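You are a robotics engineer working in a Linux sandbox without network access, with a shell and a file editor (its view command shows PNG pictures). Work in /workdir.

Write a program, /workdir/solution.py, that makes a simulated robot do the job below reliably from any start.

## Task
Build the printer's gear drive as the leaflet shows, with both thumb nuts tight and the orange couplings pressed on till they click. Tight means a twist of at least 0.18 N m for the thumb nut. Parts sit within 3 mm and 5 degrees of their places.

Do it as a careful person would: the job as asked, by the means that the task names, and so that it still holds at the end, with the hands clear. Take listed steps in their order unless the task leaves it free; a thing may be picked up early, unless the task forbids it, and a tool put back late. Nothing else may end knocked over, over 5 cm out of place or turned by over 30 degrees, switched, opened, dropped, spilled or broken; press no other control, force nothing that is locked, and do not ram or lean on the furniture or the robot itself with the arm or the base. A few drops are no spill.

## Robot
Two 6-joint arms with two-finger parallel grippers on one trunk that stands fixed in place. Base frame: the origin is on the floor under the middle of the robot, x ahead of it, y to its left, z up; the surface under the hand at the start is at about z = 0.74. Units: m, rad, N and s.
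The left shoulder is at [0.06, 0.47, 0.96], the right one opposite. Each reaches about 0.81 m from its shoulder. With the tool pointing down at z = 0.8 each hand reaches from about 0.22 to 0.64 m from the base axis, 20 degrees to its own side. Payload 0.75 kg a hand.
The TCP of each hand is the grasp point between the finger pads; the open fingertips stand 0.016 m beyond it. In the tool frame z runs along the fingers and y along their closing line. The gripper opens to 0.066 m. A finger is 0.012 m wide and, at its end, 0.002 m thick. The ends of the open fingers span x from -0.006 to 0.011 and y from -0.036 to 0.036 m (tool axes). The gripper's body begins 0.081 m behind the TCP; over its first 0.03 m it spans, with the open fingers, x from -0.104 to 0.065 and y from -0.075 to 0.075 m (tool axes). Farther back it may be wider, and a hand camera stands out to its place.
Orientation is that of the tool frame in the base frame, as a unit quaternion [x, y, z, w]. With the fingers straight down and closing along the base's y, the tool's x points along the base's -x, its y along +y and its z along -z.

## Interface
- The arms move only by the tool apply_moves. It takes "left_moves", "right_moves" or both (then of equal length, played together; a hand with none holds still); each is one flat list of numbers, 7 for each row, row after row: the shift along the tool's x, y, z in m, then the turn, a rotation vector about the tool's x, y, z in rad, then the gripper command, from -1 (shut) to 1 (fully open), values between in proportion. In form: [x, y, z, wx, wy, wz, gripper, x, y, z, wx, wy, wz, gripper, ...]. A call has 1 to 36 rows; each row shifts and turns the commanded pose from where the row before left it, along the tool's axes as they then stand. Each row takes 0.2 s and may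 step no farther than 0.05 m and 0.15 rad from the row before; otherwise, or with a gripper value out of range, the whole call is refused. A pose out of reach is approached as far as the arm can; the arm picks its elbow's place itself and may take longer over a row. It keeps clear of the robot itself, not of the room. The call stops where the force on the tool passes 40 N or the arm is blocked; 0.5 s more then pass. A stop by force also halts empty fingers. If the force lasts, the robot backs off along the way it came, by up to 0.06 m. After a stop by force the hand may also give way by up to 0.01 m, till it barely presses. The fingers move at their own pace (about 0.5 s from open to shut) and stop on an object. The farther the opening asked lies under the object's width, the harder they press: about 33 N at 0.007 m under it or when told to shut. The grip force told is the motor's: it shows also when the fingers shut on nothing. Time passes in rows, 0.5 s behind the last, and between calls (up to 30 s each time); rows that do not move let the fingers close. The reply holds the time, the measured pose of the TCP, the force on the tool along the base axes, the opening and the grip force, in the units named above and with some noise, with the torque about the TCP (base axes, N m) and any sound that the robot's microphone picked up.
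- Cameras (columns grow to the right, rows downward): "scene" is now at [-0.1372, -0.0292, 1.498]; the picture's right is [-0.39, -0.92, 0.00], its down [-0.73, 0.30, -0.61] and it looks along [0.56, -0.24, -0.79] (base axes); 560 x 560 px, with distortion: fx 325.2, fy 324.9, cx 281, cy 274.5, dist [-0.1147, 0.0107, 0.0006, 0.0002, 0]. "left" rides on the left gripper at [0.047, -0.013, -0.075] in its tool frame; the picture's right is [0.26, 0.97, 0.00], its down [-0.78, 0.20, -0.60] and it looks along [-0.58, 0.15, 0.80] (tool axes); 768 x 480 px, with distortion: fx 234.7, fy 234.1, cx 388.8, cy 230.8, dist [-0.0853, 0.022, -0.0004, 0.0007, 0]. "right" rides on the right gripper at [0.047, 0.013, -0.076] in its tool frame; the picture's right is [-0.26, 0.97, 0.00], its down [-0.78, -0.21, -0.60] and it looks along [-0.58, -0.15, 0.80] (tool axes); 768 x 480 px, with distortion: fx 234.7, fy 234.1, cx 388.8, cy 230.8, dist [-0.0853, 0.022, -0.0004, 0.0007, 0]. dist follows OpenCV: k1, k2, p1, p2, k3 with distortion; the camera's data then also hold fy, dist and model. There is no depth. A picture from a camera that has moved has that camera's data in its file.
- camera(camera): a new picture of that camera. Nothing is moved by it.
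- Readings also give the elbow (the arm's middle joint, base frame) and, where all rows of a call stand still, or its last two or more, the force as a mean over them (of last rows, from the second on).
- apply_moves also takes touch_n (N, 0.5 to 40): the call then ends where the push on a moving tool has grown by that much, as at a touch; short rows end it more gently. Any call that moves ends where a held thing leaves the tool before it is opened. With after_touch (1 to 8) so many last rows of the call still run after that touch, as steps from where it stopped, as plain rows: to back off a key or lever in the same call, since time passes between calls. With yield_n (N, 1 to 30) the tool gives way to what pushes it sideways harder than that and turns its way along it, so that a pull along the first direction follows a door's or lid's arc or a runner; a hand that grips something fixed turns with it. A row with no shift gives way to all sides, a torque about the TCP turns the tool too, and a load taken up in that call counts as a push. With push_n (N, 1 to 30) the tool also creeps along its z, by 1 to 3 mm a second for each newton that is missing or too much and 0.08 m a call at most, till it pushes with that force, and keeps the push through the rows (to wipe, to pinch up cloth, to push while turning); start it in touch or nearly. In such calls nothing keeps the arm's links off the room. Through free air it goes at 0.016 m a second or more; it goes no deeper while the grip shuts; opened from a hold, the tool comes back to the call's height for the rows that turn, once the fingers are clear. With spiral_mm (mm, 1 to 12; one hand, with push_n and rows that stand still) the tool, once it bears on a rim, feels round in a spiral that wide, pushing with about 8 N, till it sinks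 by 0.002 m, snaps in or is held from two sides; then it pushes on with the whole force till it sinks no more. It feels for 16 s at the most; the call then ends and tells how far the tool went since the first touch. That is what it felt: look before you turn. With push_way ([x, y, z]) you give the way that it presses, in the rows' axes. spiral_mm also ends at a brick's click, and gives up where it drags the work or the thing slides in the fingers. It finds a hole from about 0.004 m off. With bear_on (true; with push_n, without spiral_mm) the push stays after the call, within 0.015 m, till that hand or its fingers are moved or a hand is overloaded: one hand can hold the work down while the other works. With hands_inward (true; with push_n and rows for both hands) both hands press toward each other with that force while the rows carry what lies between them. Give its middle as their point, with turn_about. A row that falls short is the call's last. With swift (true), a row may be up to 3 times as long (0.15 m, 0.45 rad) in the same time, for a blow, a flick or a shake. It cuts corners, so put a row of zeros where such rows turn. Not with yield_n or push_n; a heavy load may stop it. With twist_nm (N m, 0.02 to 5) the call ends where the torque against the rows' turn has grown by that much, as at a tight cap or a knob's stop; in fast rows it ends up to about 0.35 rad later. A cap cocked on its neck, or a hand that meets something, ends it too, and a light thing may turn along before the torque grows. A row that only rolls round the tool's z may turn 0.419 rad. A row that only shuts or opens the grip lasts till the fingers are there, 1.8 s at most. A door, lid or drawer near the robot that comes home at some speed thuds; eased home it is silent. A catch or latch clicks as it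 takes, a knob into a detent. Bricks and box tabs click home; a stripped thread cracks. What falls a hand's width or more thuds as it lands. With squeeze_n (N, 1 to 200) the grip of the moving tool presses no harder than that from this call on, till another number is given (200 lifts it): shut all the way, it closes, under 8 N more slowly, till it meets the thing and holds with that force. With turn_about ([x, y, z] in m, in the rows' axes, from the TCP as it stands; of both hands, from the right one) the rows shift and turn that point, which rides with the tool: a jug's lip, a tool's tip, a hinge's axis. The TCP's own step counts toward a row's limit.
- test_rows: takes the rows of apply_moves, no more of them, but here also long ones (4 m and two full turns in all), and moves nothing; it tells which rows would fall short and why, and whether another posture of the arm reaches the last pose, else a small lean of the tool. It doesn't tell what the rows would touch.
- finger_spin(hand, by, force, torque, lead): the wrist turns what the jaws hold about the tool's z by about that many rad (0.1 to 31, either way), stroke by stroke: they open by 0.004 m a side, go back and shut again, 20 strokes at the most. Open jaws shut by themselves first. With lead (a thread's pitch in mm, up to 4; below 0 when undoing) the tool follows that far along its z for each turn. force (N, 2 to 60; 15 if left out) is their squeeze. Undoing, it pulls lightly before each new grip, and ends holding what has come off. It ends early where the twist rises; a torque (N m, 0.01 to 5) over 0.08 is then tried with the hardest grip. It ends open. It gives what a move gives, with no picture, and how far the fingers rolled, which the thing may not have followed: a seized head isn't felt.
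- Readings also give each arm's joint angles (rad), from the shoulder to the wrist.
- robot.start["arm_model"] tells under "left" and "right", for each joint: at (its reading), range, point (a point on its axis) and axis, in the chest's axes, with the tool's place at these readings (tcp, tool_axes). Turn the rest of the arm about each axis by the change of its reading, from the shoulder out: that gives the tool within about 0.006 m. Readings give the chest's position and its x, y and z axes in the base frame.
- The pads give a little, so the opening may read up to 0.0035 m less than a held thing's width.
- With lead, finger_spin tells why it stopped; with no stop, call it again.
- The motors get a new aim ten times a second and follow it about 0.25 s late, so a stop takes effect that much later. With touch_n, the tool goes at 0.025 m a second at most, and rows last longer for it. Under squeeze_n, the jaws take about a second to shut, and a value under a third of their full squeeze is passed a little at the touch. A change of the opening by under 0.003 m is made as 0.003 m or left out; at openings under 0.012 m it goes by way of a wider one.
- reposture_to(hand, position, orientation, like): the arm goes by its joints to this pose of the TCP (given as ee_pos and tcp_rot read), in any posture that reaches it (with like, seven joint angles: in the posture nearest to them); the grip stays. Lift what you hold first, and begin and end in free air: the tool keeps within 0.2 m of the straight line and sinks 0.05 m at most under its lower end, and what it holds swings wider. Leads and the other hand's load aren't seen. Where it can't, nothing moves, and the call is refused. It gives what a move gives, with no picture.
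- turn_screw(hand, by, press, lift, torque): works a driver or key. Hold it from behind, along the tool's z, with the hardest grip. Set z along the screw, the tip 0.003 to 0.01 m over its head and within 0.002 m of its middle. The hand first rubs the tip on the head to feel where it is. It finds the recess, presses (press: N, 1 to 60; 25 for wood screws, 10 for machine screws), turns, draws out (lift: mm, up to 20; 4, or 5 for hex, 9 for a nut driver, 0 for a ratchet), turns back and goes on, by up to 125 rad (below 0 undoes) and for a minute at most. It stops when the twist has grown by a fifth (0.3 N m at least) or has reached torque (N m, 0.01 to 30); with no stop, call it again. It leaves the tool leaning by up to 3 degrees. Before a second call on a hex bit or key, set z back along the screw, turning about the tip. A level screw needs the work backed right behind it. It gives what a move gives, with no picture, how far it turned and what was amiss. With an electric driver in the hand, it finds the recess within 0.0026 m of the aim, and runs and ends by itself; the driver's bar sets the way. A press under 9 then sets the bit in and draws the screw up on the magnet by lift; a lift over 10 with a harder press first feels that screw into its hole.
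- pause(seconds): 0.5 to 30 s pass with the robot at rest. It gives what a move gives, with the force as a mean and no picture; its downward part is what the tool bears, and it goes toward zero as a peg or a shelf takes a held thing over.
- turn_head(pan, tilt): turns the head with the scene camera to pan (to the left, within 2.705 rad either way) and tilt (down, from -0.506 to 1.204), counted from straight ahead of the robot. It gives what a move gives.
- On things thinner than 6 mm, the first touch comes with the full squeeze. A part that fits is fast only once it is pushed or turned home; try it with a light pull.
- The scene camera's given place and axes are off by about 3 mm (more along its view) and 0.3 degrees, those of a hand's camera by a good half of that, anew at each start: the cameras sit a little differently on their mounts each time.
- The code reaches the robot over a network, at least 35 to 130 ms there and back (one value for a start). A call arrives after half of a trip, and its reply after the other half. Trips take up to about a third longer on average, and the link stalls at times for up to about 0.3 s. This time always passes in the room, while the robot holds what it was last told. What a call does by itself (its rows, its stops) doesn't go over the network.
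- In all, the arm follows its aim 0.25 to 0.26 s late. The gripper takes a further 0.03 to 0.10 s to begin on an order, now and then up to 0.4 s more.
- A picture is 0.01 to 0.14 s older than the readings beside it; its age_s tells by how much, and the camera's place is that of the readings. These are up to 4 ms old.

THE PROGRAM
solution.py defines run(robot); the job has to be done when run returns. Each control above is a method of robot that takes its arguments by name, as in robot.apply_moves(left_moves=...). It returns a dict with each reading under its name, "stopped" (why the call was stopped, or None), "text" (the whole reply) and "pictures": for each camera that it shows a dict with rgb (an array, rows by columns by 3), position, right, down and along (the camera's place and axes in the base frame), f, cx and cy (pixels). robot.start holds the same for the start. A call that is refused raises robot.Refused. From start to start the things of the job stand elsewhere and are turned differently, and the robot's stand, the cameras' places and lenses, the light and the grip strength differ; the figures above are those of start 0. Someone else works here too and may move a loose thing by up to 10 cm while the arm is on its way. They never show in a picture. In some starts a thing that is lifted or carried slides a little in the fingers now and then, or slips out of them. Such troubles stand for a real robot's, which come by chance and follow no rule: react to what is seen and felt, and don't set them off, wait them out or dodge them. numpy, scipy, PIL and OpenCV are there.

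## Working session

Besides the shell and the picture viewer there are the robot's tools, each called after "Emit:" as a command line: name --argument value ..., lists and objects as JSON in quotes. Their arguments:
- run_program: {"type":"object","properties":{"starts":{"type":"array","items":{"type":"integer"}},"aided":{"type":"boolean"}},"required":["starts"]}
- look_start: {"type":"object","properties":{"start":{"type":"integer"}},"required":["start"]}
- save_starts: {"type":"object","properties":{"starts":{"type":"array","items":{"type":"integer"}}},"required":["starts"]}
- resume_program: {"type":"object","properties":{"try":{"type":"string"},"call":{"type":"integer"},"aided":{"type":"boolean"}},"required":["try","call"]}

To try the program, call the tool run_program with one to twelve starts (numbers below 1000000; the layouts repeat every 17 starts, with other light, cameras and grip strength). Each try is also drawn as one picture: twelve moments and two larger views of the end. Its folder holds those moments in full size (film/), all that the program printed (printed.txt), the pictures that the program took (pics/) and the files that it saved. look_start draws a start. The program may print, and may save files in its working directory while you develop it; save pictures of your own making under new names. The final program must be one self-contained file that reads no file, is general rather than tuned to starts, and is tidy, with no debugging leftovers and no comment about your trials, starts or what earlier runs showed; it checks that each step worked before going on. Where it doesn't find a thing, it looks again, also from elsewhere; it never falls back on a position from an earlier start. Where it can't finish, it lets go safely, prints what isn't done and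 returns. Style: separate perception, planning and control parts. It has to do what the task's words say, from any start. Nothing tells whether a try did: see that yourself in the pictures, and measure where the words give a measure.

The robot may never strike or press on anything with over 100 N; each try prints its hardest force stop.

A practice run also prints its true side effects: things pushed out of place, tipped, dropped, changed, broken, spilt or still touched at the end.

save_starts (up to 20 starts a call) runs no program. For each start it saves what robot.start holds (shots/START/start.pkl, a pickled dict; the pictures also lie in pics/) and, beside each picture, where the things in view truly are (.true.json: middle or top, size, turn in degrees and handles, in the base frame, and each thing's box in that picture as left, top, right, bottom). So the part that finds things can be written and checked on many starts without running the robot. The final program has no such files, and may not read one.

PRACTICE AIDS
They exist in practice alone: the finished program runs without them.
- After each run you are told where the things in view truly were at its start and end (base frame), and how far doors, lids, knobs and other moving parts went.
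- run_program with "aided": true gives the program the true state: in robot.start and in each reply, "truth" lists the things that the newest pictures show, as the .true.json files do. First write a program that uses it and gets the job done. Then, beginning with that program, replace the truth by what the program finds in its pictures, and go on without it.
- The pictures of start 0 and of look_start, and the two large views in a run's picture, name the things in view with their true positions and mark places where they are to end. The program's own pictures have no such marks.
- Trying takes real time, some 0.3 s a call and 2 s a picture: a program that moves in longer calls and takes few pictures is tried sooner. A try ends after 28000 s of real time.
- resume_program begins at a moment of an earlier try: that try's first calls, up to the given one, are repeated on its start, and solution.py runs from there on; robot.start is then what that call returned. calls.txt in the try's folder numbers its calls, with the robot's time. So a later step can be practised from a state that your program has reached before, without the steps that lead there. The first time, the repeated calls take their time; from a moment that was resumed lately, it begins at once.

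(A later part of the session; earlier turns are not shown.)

View /workdir/w/m1.png

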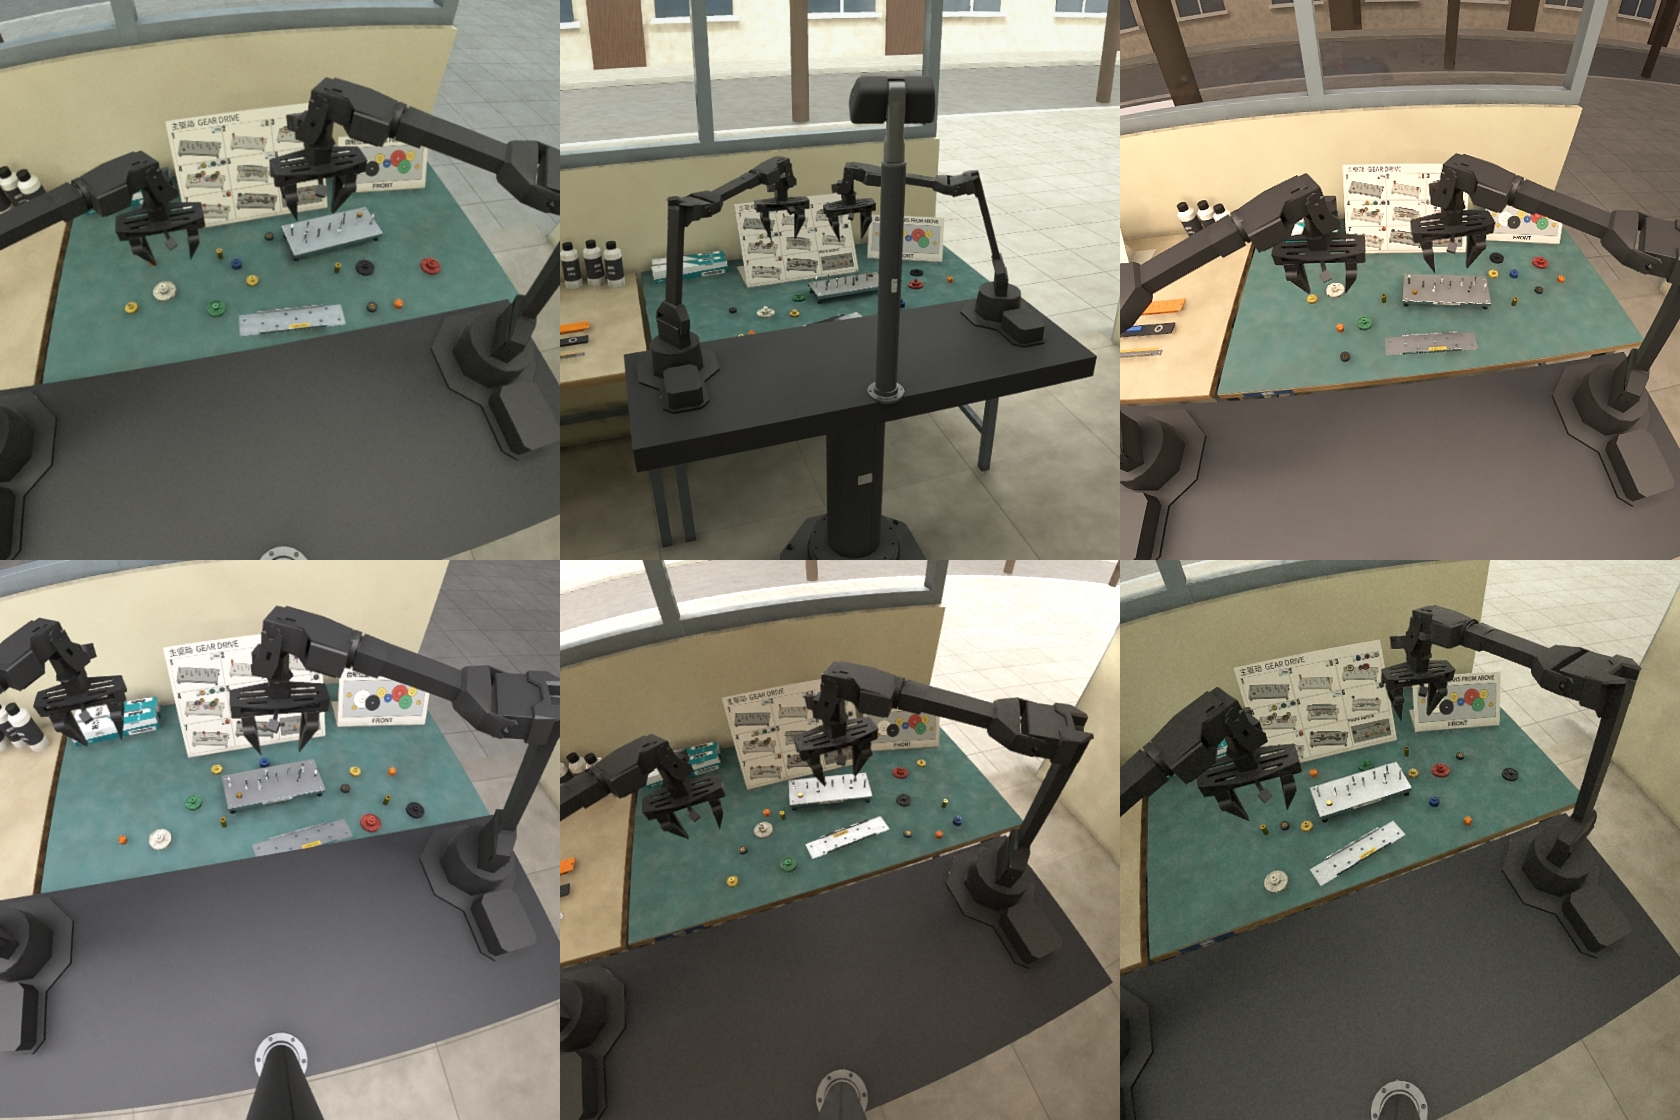

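View /workdir/w/m2.png

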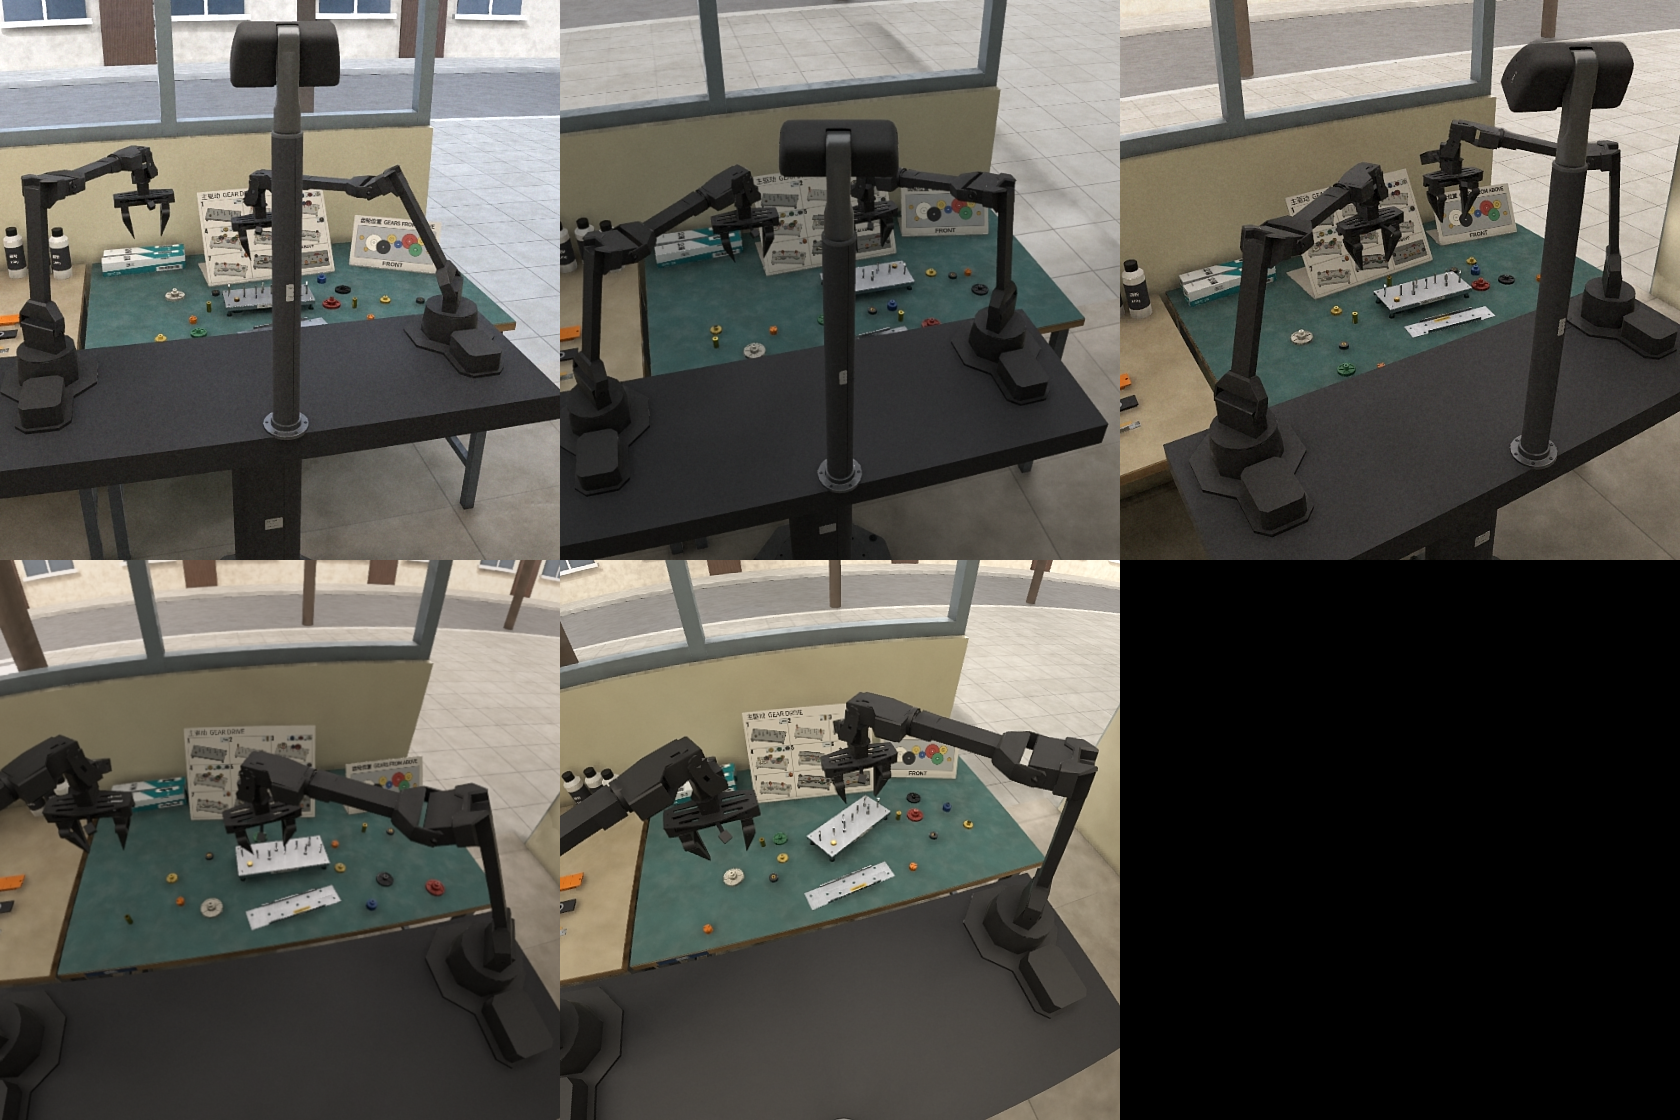

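```bash
cd /workdir; cat > solution.py <<'E'
import numpy as np, time, pickle, os
from scipy.spatial.transform import Rotation as Rot

DOWN = np.diag([-1., 1., -1.])
def Rz(a): return Rot.from_rotvec([0,0,a]).as_matrix()
def Ry(a): return Rot.from_rotvec([0,a,0]).as_matrix()

class Arm:
    def __init__(s, robot, side):
        s.r, s.side = robot, side
        s.last = robot.start
        s.p = np.array(s.last[side+'_ee_pos']); s.R = Rot.from_quat(s.last[side+'_tcp_rot']).as_matrix(); s.g = 1.0
    def meas(s):
        return np.array(s.last[s.side+'_ee_pos']), Rot.from_quat(s.last[s.side+'_tcp_rot']).as_matrix()
    def go(s, p, R, g=None, step=0.03, tail=0, **kw):
        p=np.array(p,float)
        if g is not None: s.g=g
        rv = Rot.from_matrix(s.R.T@R).as_rotvec()
        n = max(1,int(np.ceil(max(np.linalg.norm(p-s.p)/step, np.linalg.norm(rv)/0.12))))
        rows=[]; Rc=s.R
        for i in range(n):
            rows += list(Rc.T@(p-s.p)/n)+list(rv/n)+[s.g]
            Rc = Rc@Rot.from_rotvec(rv/n).as_matrix()
        rows += ([0]*6+[s.g])*tail
        t=time.time()
        s.last = s.r.apply_moves(**{s.side+'_moves':[float(x) for x in rows]}, **kw)
        s.p, s.R = p, R
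        mp,mR=s.meas()
        print('go',np.round(p,4),'err',np.round((mp-p)*1000,1),np.round(np.degrees(Rot.from_matrix(mR@R.T).as_rotvec()),2),'stopped',s.last['stopped'],'pics',list(s.last.get('pictures',{})),'F',s.last[s.side+'_wrist_force'],'t',s.last['clock'],round(time.time()-t,2))
        return s.last

def run(robot):
    a = Arm(robot,'right')
    print(os.getcwd(), os.listdir('.'))
    print(robot.start.get('truth'))
    def shot():
        t=time.time(); r=robot.camera(camera='right'); print('pic',round(time.time()-t,2), r.get('clock'), list(r)); return r
    r=a.go([0.5,-0.21,1.0],Ry(-0.5)@DOWN); print(r['text'])
    r=shot(); print(r['text'])
    a.go([0.60,-0.15,0.97],Ry(-0.5)@DOWN); shot()
    a.go([0.60,-0.28,0.97],Ry(-0.5)@DOWN); shot()
    a.go([0.58,-0.15,0.90],Ry(-0.5)@DOWN); shot()
    a.go([0.60,-0.29,0.90],Ry(-0.5)@DOWN); shot()
    a.go([0.65,-0.55,0.88],Ry(-0.4)@DOWN); shot()
    for p in [[0.50,-0.285,0.90],[0.48,-0.22,0.86],[0.48,-0.285,0.86],[0.50,-0.36,0.86],[0.35,-0.264,0.86],[0.34,-0.22,0.80],[0.34,-0.32,0.80],[0.29,-0.6,0.80],[0.586,-0.491,0.81],[0.39,-0.65,0.81]]:
        a.go(p,DOWN); shot()
    a.go([0.40,-0.4,0.90],DOWN)
    for i in range(3): a.go(a.p,DOWN)
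    for i in range(8): a.go(a.p+[0.001,0,0],DOWN)
    for i in range(8): a.go(a.p-[0.001,0,0],DOWN)
    for i in range(8): a.go(a.p+[0,0.001,0],DOWN)
    for i in range(8): a.go(a.p-[0,0.001,0],DOWN)
    for i in range(8): a.go(a.p+[0,0,0.001],DOWN)
    for i in range(8): a.go(a.p-[0,0,0.001],DOWN)
E
```

```text
(no output)
```

Emit:
run_program --starts '[0]' --aided true

```text
start 0: the program ran to its end; ended at 71 s after 84 calls; force stops 0; side effects: none; picture: runs/002_start0/film.png
truly, at the start (base frame, m): drive plate middle [0.464, -0.285, 0.778], turned -78.0 degrees; white double gear middle [0.297, 0.155, 0.753], turned -144.0 degrees; black drum gear middle [0.294, -0.563, 0.749], turned 156.0 degrees; yellow idler gear middle [0.449, 0.099, 0.749], turned 86.0 degrees; tall blue gear middle [0.392, -0.651, 0.753], turned 91.0 degrees; red double gear middle [0.586, -0.491, 0.753], turned 102.0 degrees; green fuser gear middle [0.501, -0.06, 0.749], turned -156.0 degrees; yellow idler gear middle [0.462, -0.459, 0.749], turned 85.0 degrees; gear cover middle [0.325, -0.264, 0.745], turned -87.0 degrees; brass spacer middle [0.49, 0.091, 0.755], turned 125.0 degrees; brass spacer middle [0.329, -0.068, 0.755], turned 129.0 degrees; thumb nut middle [0.339, 0.086, 0.747], turned -6.0 degrees; drive coupling middle [0.416, -0.111, 0.749], turned 46.0 degrees; thumb nut middle [0.244, -0.285, 0.747], turned 0.0 degrees; drive coupling middle [0.268, -0.625, 0.749], turned -152.0 degrees; leaflet middle [0.735, -0.213, 0.873], turned -91.0 degrees
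truly, at the end (base frame, m): drive plate middle [0.464, -0.285, 0.778], turned -78.0 degrees; white double gear middle [0.297, 0.155, 0.753], turned -144.0 degrees; black drum gear middle [0.294, -0.563, 0.749], turned 156.0 degrees; yellow idler gear middle [0.449, 0.099, 0.749], turned 86.0 degrees; tall blue gear middle [0.392, -0.651, 0.753], turned 91.0 degrees; red double gear middle [0.586, -0.491, 0.753], turned 102.0 degrees; green fuser gear middle [0.501, -0.06, 0.749], turned -156.0 degrees; yellow idler gear middle [0.462, -0.459, 0.749], turned 85.0 degrees; gear cover middle [0.325, -0.264, 0.745], turned -87.0 degrees; brass spacer middle [0.49, 0.091, 0.755], turned 125.0 degrees; brass spacer middle [0.329, -0.068, 0.755], turned 129.0 degrees; thumb nut middle [0.339, 0.086, 0.747], turned -6.0 degrees; drive coupling middle [0.416, -0.111, 0.749], turned 46.0 degrees; thumb nut middle [0.244, -0.285, 0.747], turned 0.0 degrees; drive coupling middle [0.268, -0.625, 0.749], turned -152.0 degrees; leaflet middle [0.735, -0.213, 0.873], turned -91.0 degrees
2.   3.2 -2.6] [0.46 0.8  0.11] stopped None pics [] F [5.6, 1.1, -2.1] t 55.2 0.66
go [ 0.4   -0.396  0.9  ] err [-2.1  3.  -2.6] [0.46 0.8  0.11] stopped None pics [] F [6.4, 2.7, -1.4] t 56.0 0.65
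go [ 0.4   -0.397  0.9  ] err [-1.8  3.1 -2.6] [0.34 0.69 0.11] stopped None pics [] F [5.9, 2.3, -3.7] t 56.8 0.63
go [ 0.4   -0.398  0.9  ] err [-1.6  3.2 -2.6] [0.34 0.69 0.11] stopped None pics [] F [5.6, 2.1, -1.3] t 57.5 1.05
go [ 0.4   -0.399  0.9  ] err [-1.2  3.1 -2.6] [0.34 0.69 0.11] stopped None pics [] F [5.8, 1.2, -2.3] t 58.3 0.65
go [ 0.4 -0.4  0.9] err [-1.   3.  -2.5] [0.34 0.69 0.11] stopped None pics [] F [8.9, 3.0, -2.4] t 59.1 0.65
go [ 0.4   -0.4    0.901] err [-1.   2.5 -3.5] [0.34 0.69 0.11] stopped None pics [] F [8.7, 2.3, -3.6] t 59.8 0.58
go [ 0.4   -0.4    0.902] err [-1.5  2.5 -4.7] [0.34 0.8  0.11] stopped None pics [] F [6.2, 1.6, -5.3] t 60.6 0.56
go [ 0.4   -0.4    0.903] err [-2.2  2.3 -4.5] [0.34 0.92 0.11] stopped None pics [] F [7.0, 1.8, -6.0] t 61.4 0.56
go [ 0.4   -0.4    0.904] err [-2.6  1.9 -5.4] [0.34 1.03 0.11] stopped None pics [] F [3.7, 2.0, -5.4] t 62.1 0.6
go [ 0.4   -0.4    0.905] err [-3.   1.7 -5.7] [0.23 1.15 0.11] stopped None pics [] F [3.5, 1.1, -7.8] t 62.9 0.99
go [ 0.4   -0.4    0.906] err [-2.9  1.6 -5.8] [0.34 1.03 0.11] stopped None pics [] F [3.8, 0.5, -6.2] t 63.7 0.66
go [ 0.4   -0.4    0.907] err [-3.8  1.6 -6.4] [0.34 1.26 0.11] stopped None pics [] F [1.0, 0.0, -7.3] t 64.5 0.59
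go [ 0.4   -0.4    0.908] err [-4.3  1.5 -6.9] [0.34 1.38 0.11] stopped None pics [] F [1.3, 0.7, -8.2] t 65.2 0.6
go [ 0.4   -0.4    0.907] err [-4.1  1.3 -5.8] [0.34 1.38 0.11] stopped None pics [] F [0.3, 0.4, -7.4] t 66.0 0.57
go [ 0.4   -0.4    0.906] err [-3.9  1.3 -4.6] [0.34 1.15 0.11] stopped None pics [] F [0.4, 0.3, -3.7] t 66.8 0.57
go [ 0.4   -0.4    0.905] err [-3.   1.3 -3.3] [0.34 1.03 0.11] stopped None pics [] F [3.9, 1.1, -2.9] t 67.5 0.56
go [ 0.4   -0.4    0.904] err [-2.5  1.4 -2.2] [0.34 0.92 0.11] stopped None pics [] F [3.0, 0.7, -1.3] t 68.3 0.94
go [ 0.4   -0.4    0.903] err [-1.9  1.7 -1.3] [0.34 0.69 0.11] stopped None pics [] F [4.6, 1.6, -0.7] t 69.1 0.47
go [ 0.4   -0.4    0.902] err [-1.3  2.2 -0.4] [0.34 0.46 0.11] stopped None pics [] F [5.7, 0.9, 0.5] t 69.9 0.61
go [ 0.4   -0.4    0.901] err [-0.1  2.   0.5] [0.46 0.23 0.11] stopped None pics [] F [6.2, 0.1, 3.0] t 70.6 0.61
go [ 0.4 -0.4  0.9] err [0.4 2.1 1.4] [0.46 0.   0.11] stopped None pics [] F [3.4, 1.0, 4.1] t 71.4 0.75
```

```bash
cd /workdir; ls runs/002_start0 runs/002_start0/pics; cut -c1-600 runs/002_start0/printed.txt | head -130; head -5 runs/002_start0/calls.txt | cut -c1-400
```

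```text
runs/002_start0:
calls.txt
film
film.png
pics
printed.txt
solution.py

runs/002_start0/pics:
000_left.json
000_left.png
000_right.json
000_right.png
000_scene.json
000_scene.png
002_right.json
002_right.png
004_right.json
004_right.png
006_right.json
006_right.png
009_right.json
009_right.png
011_right.json
011_right.png
013_right.json
013_right.png
016_right.json
016_right.png
018_right.json
018_right.png
020_right.json
020_right.png
022_right.json
022_right.png
025_right.json
025_right.png
027_right.json
027_right.png
029_right.json
029_right.png
032_right.json
032_right.png
034_right.json
034_right.png
037_right.json
037_right.png
/workdir/runs/002_start0 ['.link', 'solution.py', 'printed.txt', 'pics']
[{'name': 'drive plate', 'centre': [0.464, -0.285, 0.778], 'size': [0.26, 0.11, 0.076], 'yaw': -78.0, 'tilt': 0, 'foot_top_z': [0.74, 0.816]}, {'name': 'white double gear', 'centre': [0.297, 0.155, 0.753], 'size': [0.055, 0.055, 0.027], 'yaw': -144.0, 'tilt': 0, 'foot_top_z': [0.74, 0.767]}, {'name': 'black drum gear', 'centre': [0.294, -0.563, 0.749], 'size': [0.047, 0.047, 0.018], 'yaw': 156.0, 'tilt': 0, 'foot_top_z': [0.74, 0.758]}, {'name': 'yellow idler gear', 'centre': [0.449, 0.099, 0.749], 'size': [0.029, 0.029, 0.018], 'yaw': 86.0, 'tilt': 0, 'foot_top_z': [0.74, 0.758]}, {'name': 't
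go [ 0.5  -0.21  1.  ] err [-3.2  0.2  3.6] [0.47 0.27 0.  ] stopped None pics [] F [-0.8, 0.2, 4.1] t 1.6 1.87
clock: 1.6
left_ee_pos: [0.3445, 0.0735, 0.9728]
left_tcp_rot: [0.002, 1.0, 0.008, -0.004]
left_wrist_force: [-2.1, 3.6, -2.3]
left_wrist_torque: [-0.28, -0.06, -0.02]
left_width: 0.0659
left_grip_force: 0.1
left_joint angles: [0.949, 0.487, 0.0, 1.168, -0.002, 1.506, 0.944]
left_elbow: [0.1719, 0.313, 1.1969]
right_ee_pos: [0.4968, -0.2098, 1.0036]
right_tcp_rot: [0.001, 0.969, 0.004, 0.245]
right_wrist_force: [-0.8, 0.2, 4.1]
right_wrist_torque: [-0.06, 0.23, -0.07]
right_width: 0.0659
right_grip_force: 0.0
right_joint angles: [0.648, 0.258, 0.0, 1.499, -0.34, 1.002, 0.778]
right_elbow: [0.167, -0.389, 1.2349]
right joints allow a turn about the tool's z of: [2.269, -3.84]
chest position: [0.0, -0.0001, 0.9601]
chest axes: [[1.0, 0.0, 0.0], [0.0, 1.0, 0.0], [0.0, 0.0, 1.0]]
head pan, tilt: [-0.396, 0.913]
pic 1.29 None ['stopped', 'text', 'taken', 'truth', 'pictures']
taken
go [ 0.6  -0.15  0.97] err [-1.9 -0.4 -1.6] [-0.03  0.41  0.11] stopped None pics [] F [-18.3, -13.1, -4.8] t 3.2 1.13
pic 0.97 None ['stopped', 'text', 'taken', 'truth', 'pictures']
go [ 0.6  -0.28  0.97] err [  1.1  -1.5 -13. ] [-0.39  1.58 -0.34] stopped None pics [] F [18.2, 8.2, 0.1] t 4.9 1.27
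pic 0.96 None ['stopped', 'text', 'taken', 'truth', 'pictures']
go [ 0.58 -0.15  0.9 ] err [-1.5 -0.4  0.2] [0.05 0.63 0.25] stopped None pics [] F [-14.0, -10.9, -1.0] t 6.5 1.38
pic 1.22 None ['stopped', 'text', 'taken', 'truth', 'pictures']
go [ 0.6  -0.29  0.9 ] err [  1.7  -2.1 -11.7] [-0.36  1.58 -0.45] stopped None pics [] F [17.3, 7.1, -3.3] t 8.2 1.05
pic 0.87 None ['stopped', 'text', 'taken', 'truth', 'pictures']
go [ 0.65 -0.55  0.88] err [-3.5  0.8 -3. ] [ 0.9   0.32 -0.4 ] stopped None pics [] F [-17.4, 2.2, -0.1] t 10.6 1.48
pic 0.98 None ['stopped', 'text', 'taken', 'truth', 'pictures']
go [ 0.5   -0.285  0.9  ] err [ -4.9  -1.2 -10.6] [-0.34  1.26  0.34] stopped None pics [] F [-3.1, -1.2, -4.6] t 13.5 2.06
pic 1.38 None ['stopped', 'text', 'taken', 'truth', 'pictures']
go [ 0.48 -0.22  0.86] err [-2.5 -0.6  1.4] [-0.11  0.57  0.34] stopped None pics [] F [-12.0, -6.9, 0.5] t 14.7 0.89
pic 2.11 None ['stopped', 'text', 'taken', 'truth', 'pictures']
go [ 0.48  -0.285  0.86 ] err [-0.2  0.6 -6.8] [-0.34  1.26 -0.11] stopped None pics [] F [15.2, 6.9, -2.5] t 15.9 0.66
pic 1.01 None ['stopped', 'text', 'taken', 'truth', 'pictures']
go [ 0.5  -0.36  0.86] err [-1.8  0.7 -7.4] [ 0.    1.15 -0.11] stopped None pics [] F [15.1, 3.2, -3.4] t 17.2 0.8
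pic 0.99 None ['stopped', 'text', 'taken', 'truth', 'pictures']
go [ 0.35  -0.264  0.86 ] err [ 2.3  0.3 -1.5] [-0.11  0.69  0.11] stopped None pics [] F [10.7, 6.1, -3.8] t 19.0 1.73
pic 1.27 None ['stopped', 'text', 'taken', 'truth', 'pictures']
go [ 0.34 -0.22  0.8 ] err [-1.9 -1.8  3.2] [0.   0.34 0.11] stopped None pics [] F [-7.6, -5.6, 2.9] t 20.3 0.9
pic 1.21 None ['stopped', 'text', 'taken', 'truth', 'pictures']
go [ 0.34 -0.32  0.8 ] err [ 0.7  2.1 -1.8] [-0.11  0.46  0.23] stopped None pics [] F [9.2, 5.6, -6.1] t 21.7 1.02
pic 0.98 None ['stopped', 'text', 'taken', 'truth', 'pictures']
go [ 0.29 -0.6   0.8 ] err [-1.8  6.3 -1.6] [ 0.92 -0.11  0.11] stopped None pics [] F [-7.6, 3.7, 2.8] t 24.4 1.89
pic 1.31 None ['stopped', 'text', 'taken', 'truth', 'pictures']
go [ 0.586 -0.491  0.81 ] err [-2.9  2.5 -1.7] [0.8  0.34 0.23] stopped None pics [] F [-15.6, 0.6, 1.6] t 27.2 2.02
pic 0.95 None ['stopped', 'text', 'taken', 'truth', 'pictures']
go [ 0.39 -0.65  0.81] err [-0.8  3.8 -8.1] [1.38 0.92 0.  ] stopped None pics [] F [12.1, -6.4, -5.1] t 29.7 1.75
pic 1.26 None ['stopped', 'text', 'taken', 'truth', 'pictures']
go [ 0.4 -0.4  0.9] err [-5.1 -0.1 -8.3] [0.34 1.26 0.11] stopped None pics [] F [0.3, -0.1, -7.8] t 32.1 1.86
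go [ 0.4 -0.4  0.9] err [-4.8 -0.2 -8. ] [0.34 1.15 0.11] stopped None pics [] F [-0.1, -0.4, -6.9] t 32.9 0.58
go [ 0.4 -0.4  0.9] err [-4.6 -0.1 -7.8] [0.34 1.15 0.11] stopped None pics [] F [0.2, -1.0, -7.6] t 33.6 0.59
go [ 0.4 -0.4  0.9] err [-4.5  0.  -7.5] [0.34 1.15 0.11] stopped None pics [] F [0.5, 0.8, -6.8] t 34.4 0.59
go [ 0.401 -0.4    0.9  ] err [-4.4  0.3 -6. ] [0.46 1.03 0.11] stopped None pics [] F [-1.9, -0.4, -6.9] t 35.2 0.48
go [ 0.402 -0.4    0.9  ] err [-4.   0.6 -4.9] [0.46 0.92 0.11] stopped None pics [] F [-2.7, -0.2, -6.2] t 36.0 0.99
go [ 0.403 -0.4    0.9  ] err [-4.6  0.6 -4.3] [0.34 0.8  0.11] stopped None pics [] F [-4.6, -1.0, -3.7] t 36.7 0.57
go [ 0.404 -0.4    0.9  ] err [-4.4  0.9 -3.2] [0.46 0.69 0.11] stopped None pics [] F [-6.4, -0.3, -3.9] t 37.5 0.56
go [ 0.405 -0.4    0.9  ] err [-3.8  1.2 -1.5] [0.46 0.46 0.11] stopped None pics [] F [-8.1, -1.7, -3.1] t 38.3 0.57
go [ 0.406 -0.4    0.9  ] err [-3.5  1.4 -0.2] [0.46 0.34 0.11] stopped None pics [] F [-9.4, -1.4, -1.7] t 39.0 0.57
go [ 0.407 -0.4    0.9  ] err [-4.3  1.4 -0.1] [0.46 0.34 0.11] stopped None pics [] F [-9.4, -2.0, -1.3] t 39.8 0.57
go [ 0.408 -0.4    0.9  ] err [-3.6  1.7  0.8] [0.57 0.11 0.11] stopped None pics [] F [-10.6, -1.5, -0.9] t 40.6 0.57
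go [ 0.407 -0.4    0.9  ] err [-2.5  1.8  0.2] [0.46 0.23 0.11] stopped None pics [] F [-9.5, -1.1, -1.2] t 41.3 0.97
go [ 0.406 -0.4    0.9  ] err [-1.4  1.8  0.3] [0.46 0.23 0.11] stopped None pics [] F [-3.3, -1.0, 0.1] t 42.1 0.6
go [ 0.405 -0.4    0.9  ] err [-0.4  1.8  0.3] [0.46 0.23 0.11] stopped None pics [] F [2.6, 1.5, 0.3] t 42.9 0.57
go [ 0.404 -0.4    0.9  ] err [0.6 1.8 0.3] [0.46 0.23 0.11] stopped None pics [] F [6.4, 0.6, 1.2] t 43.6 0.58
go [ 0.403 -0.4    0.9  ] err [ 0.   1.4 -0.6] [0.46 0.46 0.11] stopped None pics [] F [9.1, 2.7, 0.1] t 44.4 0.58
go [ 0.402 -0.4    0.9  ] err [ 0.2  1.2 -1.4] [0.46 0.57 0.11] stopped None pics [] F [10.3, 1.8, 0.2] t 45.2 0.64
go [ 0.401 -0.4    0.9  ] err [ 0.3  1.2 -2.2] [0.46 0.69 0.11] stopped None pics [] F [11.9, 2.0, -0.2] t 46.0 0.65
go [ 0.4 -0.4  0.9] err [-0.4  0.7 -3.1] [0.46 0.92 0.11] stopped None pics [] F [12.2, 3.0, -1.9] t 46.7 1.26
go [ 0.4   -0.399  0.9  ] err [-0.4 -0.1 -3.2] [0.46 0.92 0.  ] stopped None pics [] F [9.2, 1.1, -0.9] t 47.5 0.87
go [ 0.4   -0.398  0.9  ] err [-0.8  0.7 -3.1] [0.46 0.8  0.11] stopped None pics [] F [9.4, 2.2, -3.5] t 48.3 0.85
go [ 0.4   -0.397  0.9  ] err [-0.9 -0.1 -3.1] [0.46 0.8  0.  ] stopped None pics [] F [8.4, 1.4, -0.8] t 49.0 0.87
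go [ 0.4   -0.396  0.9  ] err [-1.2  0.7 -3. ] [0.46 0.8  0.11] stopped None pics [] F [9.7, 0.8, -2.0] t 49.8 0.87
go [ 0.4   -0.395  0.9  ] err [-1.3  0.  -3. ] [0.46 0.8  0.  ] stopped None pics [] F [8.2, 0.7, -1.8] t 50.6 0.9
go [ 0.4   -0.394  0.9  ] err [-1.8  0.5 -3.1] [0.46 0.8  0.  ] stopped None pics [] F [5.5, 0.8, -1.6] t 51.4 0.66
go [ 0.4   -0.393  0.9  ] err [-2.   0.5 -3. ] [0.46 0.8  0.  ] stopped None pics [] F [5.5, 2.3, -2.2] t 52.1 1.01
go [ 0.4   -0.392  0.9  ] err [-2.1  0.  -2.9] [0.46 0.8  0.  ] stopped None pics [] F [1.8, 0.2, -2.1] t 52.9 0.62
go [ 0.4   -0.393  0.9  ] err [-2.   1.4 -2.7] [0.46 0.8  0.  ] stopped None pics [] F [6.7, 1.2, -1.4] t 53.7 0.65
go [ 0.4   -0.394  0.9  ] err [-2.   2.4 -2.6] [0.46 0.8  0.  ] stopped None pics [] F [5.3, 0.6, -2.3] t 54.5 0.65
go [ 0.4   -0.395  0.9  ] err [-2.   3.2 -2.6] [0.46 0.8  0.11] stopped None pics [] F [5.6, 1.1, -2.1] t 55.2 0.66
go [ 0.4   -0.396  0.9  ] err [-2.1  3.  -2.6] [0.46 0.8  0.11] stopped None pics [] F [6.4, 2.7, -1.4] t 56.0 0.65
go [ 0.4   -0.397  0.9  ] err [-1.8  3.1 -2.6] [0.34 0.69 0.11] stopped None pics [] F [5.9, 2.3, -3.7] t 56.8 0.63
go [ 0.4   -0.398  0.9  ] err [-1.6  3.2 -2.6] [0.34 0.69 0.11] stopped None pics [] F [5.6, 2.1, -1.3] t 57.5 1.05
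go [ 0.4   -0.399  0.9  ] err [-1.2  3.1 -2.6] [0.34 0.69 0.11] stopped None pics [] F [5.8, 1.2, -2.3] t 58.3 0.65
go [ 0.4 -0.4  0.9] err [-1.   3.  -2.5] [0.34 0.69 0.11] stopped None pics [] F [8.9, 3.0, -2.4] t 59.1 0.65
go [ 0.4   -0.4    0.901] err [-1.   2.5 -3.5] [0.34 0.69 0.11] stopped None pics [] F [8.7, 2.3, -3.6] t 59.8 0.58
go [ 0.4   -0.4    0.902] err [-1.5  2.5 -4.7] [0.34 0.8  0.11] stopped None pics [] F [6.2, 1.6, -5.3] t 60.6 0.56
go [ 0.4   -0.4    0.903] err [-2.2  2.3 -4.5] [0.34 0.92 0.11] stopped None pics [] F [7.0, 1.8, -6.0] t 61.4 0.56
go [ 0.4   -0.4    0.904] err [-2.6  1.9 -5.4] [0.34 1.03 0.11] stopped None pics [] F [3.7, 2.0, -5.4] t 62.1 0.6
go [ 0.4   -0.4    0.905] err [-3.   1.7 -5.7] [0.23 1.15 0.11] stopped None pics [] F [3.5, 1.1, -7.8] t 62.9 0.99
go [ 0.4   -0.4    0.906] err [-2.9  1.6 -5.8] [0.34 1.03 0.11] stopped None pics [] F [3.8, 0.5, -6.2] t 63.7 0.66
go [ 0.4   -0.4    0.907] err [-3.8  1.6 -6.4] [0.34 1.26 0.11] stopped None pics [] F [1.0, 0.0, -7.3] t 64.5 0.59
go [ 0.4   -0.4    0.908] err [-4.3  1.5 -6.9] [0.34 1.38 0.11] stopped None pics [] F [1.3, 0.7, -8.2] t 65.2 0.6
go [ 0.4   -0.4    0.907] err [-4.1  1.3 -5.8] [0.34 1.38 0.11] stopped None pics [] F [0.3, 0.4, -7.4] t 66.0 0.57
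go [ 0.4   -0.4    0.906] err [-3.9  1.3 -4.6] [0.34 1.15 0.11] stopped None pics [] F [0.4, 0.3, -3.7] t 66.8 0.57
go [ 0.4   -0.4    0.905] err [-3.   1.3 -3.3] [0.34 1.03 0.11] stopped None pics [] F [3.9, 1.1, -2.9] t 67.5 0.56
go [ 0.4   -0.4    0.904] err [-2.5  1.4 -2.2] [0.34 0.92 0.11] stopped None pics [] F [3.0, 0.7, -1.3] t 68.3 0.94
go [ 0.4   -0.4    0.903] err [-1.9  1.7 -1.3] [0.34 0.69 0.11] stopped None pics [] F [4.6, 1.6, -0.7] t 69.1 0.47
go [ 0.4   -0.4    0.902] err [-1.3  2.2 -0.4] [0.34 0.46 0.11] stopped None pics [] F [5.7, 0.9, 0.5] t 69.9 0.61
go [ 0.4   -0.4    0.901] err [-0.1  2.   0.5] [0.46 0.23 0.11] stopped None pics [] F [6.2, 0.1, 3.0] t 70.6 0.61
go [ 0.4 -0.4  0.9] err [0.4 2.1 1.4] [0.46 0.   0.11] stopped None pics [] F [3.4, 1.0, 4.1] t 71.4 0.75
1 1.6 s apply_moves
2 1.6 s camera
3 3.2 s apply_moves
4 3.3 s camera
5 4.9 s apply_moves
```

```bash
cd /workdir; cat > w/mont.py <<'E'
import cv2,numpy as np,sys
def mont(files,out,cols=2,scale=1.0,rot=False,crop=None):
    ims=[]
    for f in files:
        im=cv2.imread(f) if isinstance(f,str) else f
        if crop: im=im[crop[1]:crop[3],crop[0]:crop[2]]
        if rot: im=cv2.rotate(im,cv2.ROTATE_180)
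        if scale!=1: im=cv2.resize(im,None,fx=scale,fy=scale,interpolation=cv2.INTER_CUBIC if scale>1 else cv2.INTER_AREA)
        im=im.copy()
        if isinstance(f,str): cv2.putText(im,f.split('/')[-1][:-4],(3,14),0,0.5,(0,255,255),1)
        ims.append(im)
    h=max(i.shape[0] for i in ims); w=max(i.shape[1] for i in ims)
    ims=[np.pad(i,((0,h-i.shape[0]),(0,w-i.shape[1]),(0,0))) for i in ims]
    while len(ims)%cols: ims.append(np.zeros_like(ims[0]))
    cv2.imwrite(out,np.vstack([np.hstack(ims[i:i+cols]) for i in range(0,len(ims),cols)]))
E
python3 -c "
import sys; sys.path.insert(0,'w')
from mont import *
d='runs/002_start0/pics/'
mont([d+f'{n:03d}_right.png' for n in (4,6,9,11,13,2)],'w/a.png',rot=True)
mont([d+f'{n:03d}_right.png' for n in (16,18,20,22)],'w/b.png',rot=True)
"
```

```text
(no output)
```

View /workdir/w/a.png

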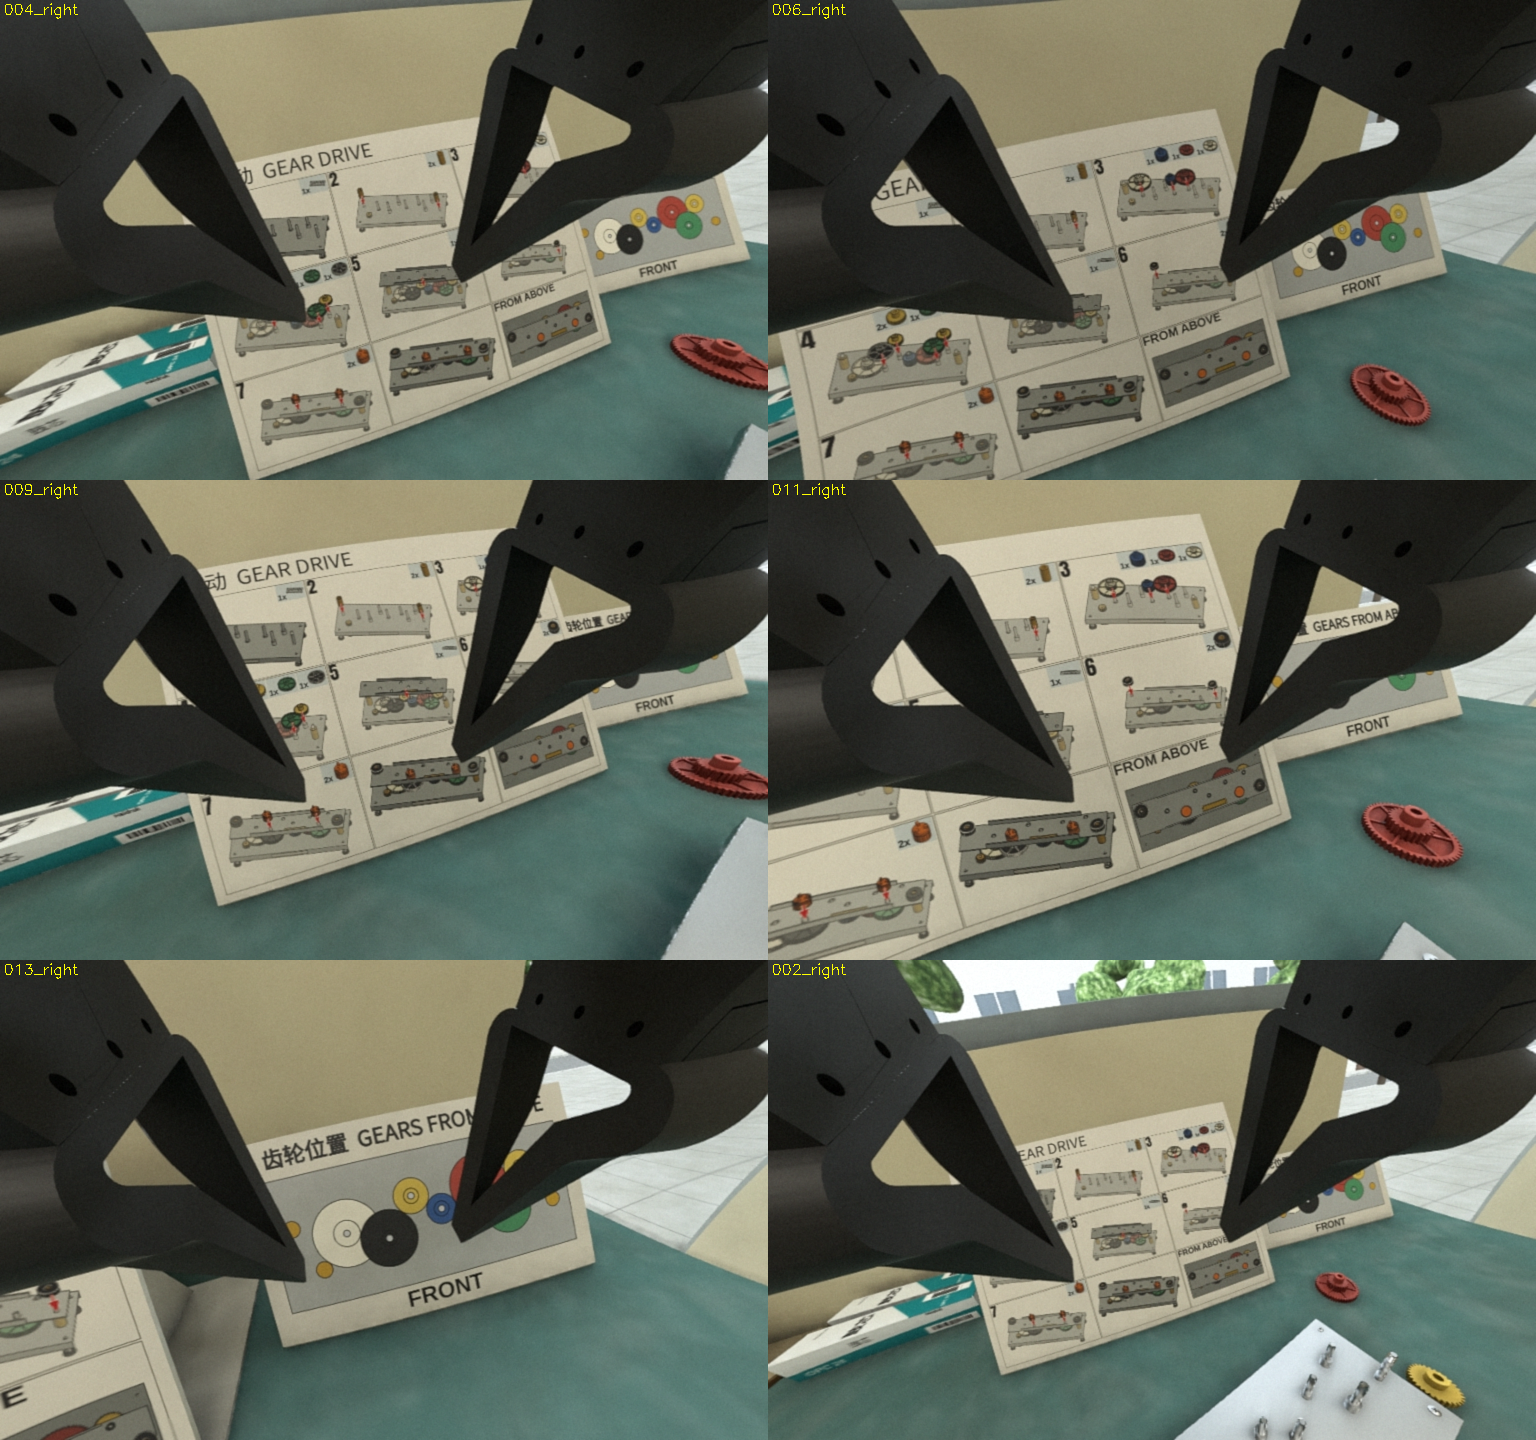

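View /workdir/w/b.png

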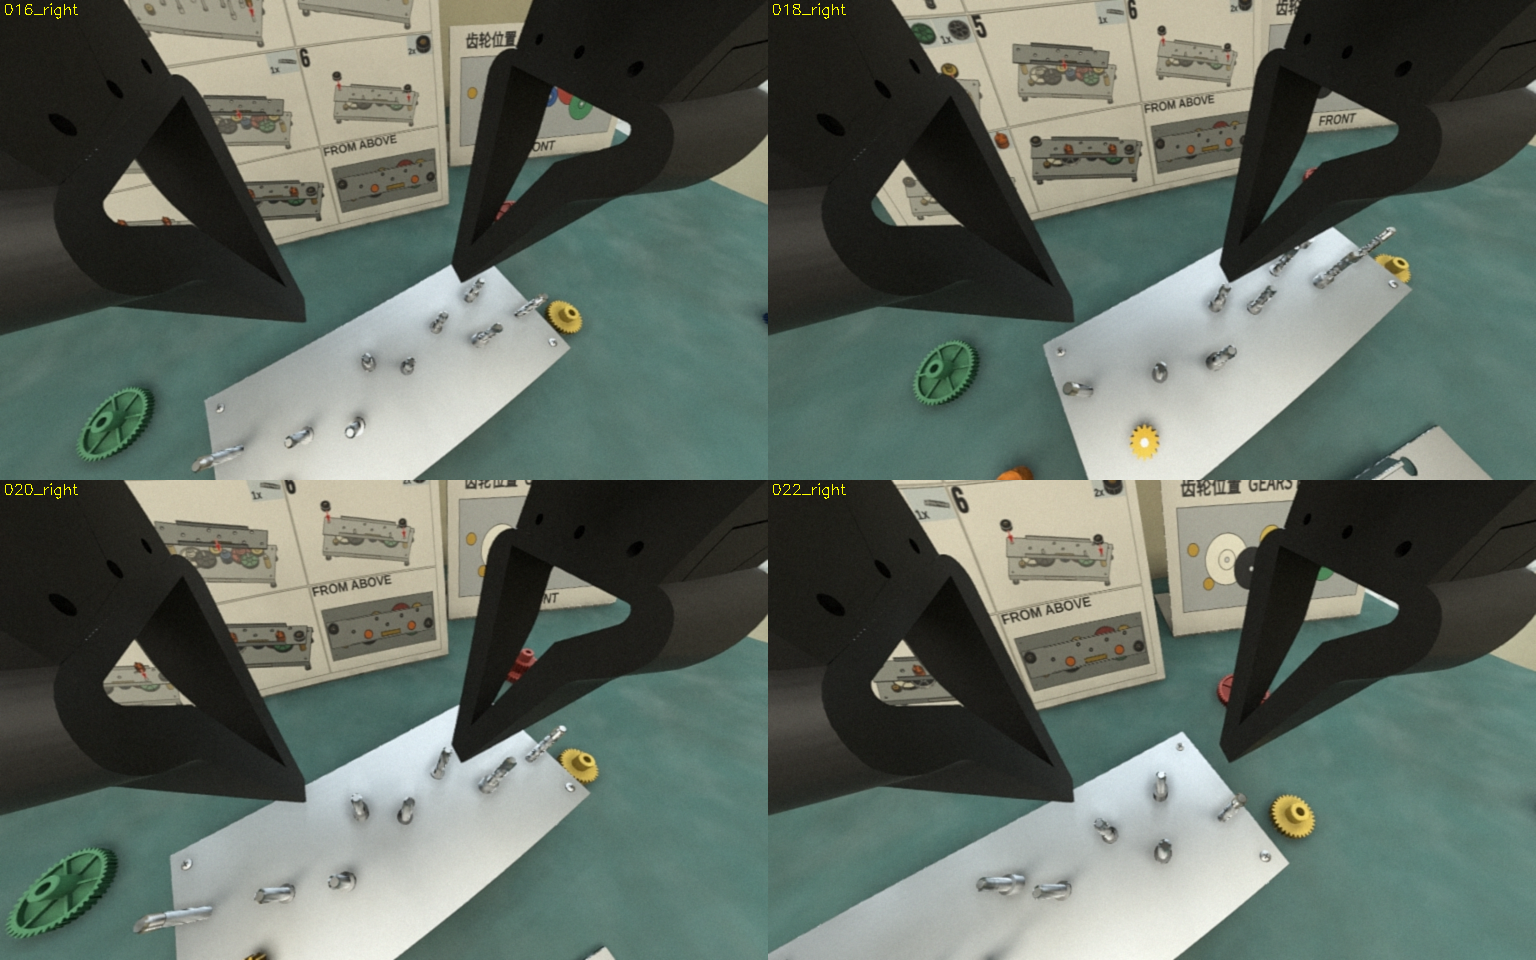

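```bash
cd /workdir; python3 -c "
import sys; sys.path.insert(0,'w')
from mont import *
d='runs/002_start0/pics/'
mont([d+f'{n:03d}_right.png' for n in (25,27,29,32,34,37)],'w/a.png',rot=True)
im=cv2.rotate(cv2.imread(d+'011_right.png'),cv2.ROTATE_180)
a=cv2.resize(im[250:480,0:540],None,fx=3,fy=3,interpolation=cv2.INTER_CUBIC)
im=cv2.rotate(cv2.imread(d+'006_right.png'),cv2.ROTATE_180)
b=cv2.resize(im[130:420,0:540],None,fx=3,fy=3,interpolation=cv2.INTER_CUBIC)
cv2.imwrite('w/b.png',np.vstack([b,a]))
"
```

```text
(no output)
```

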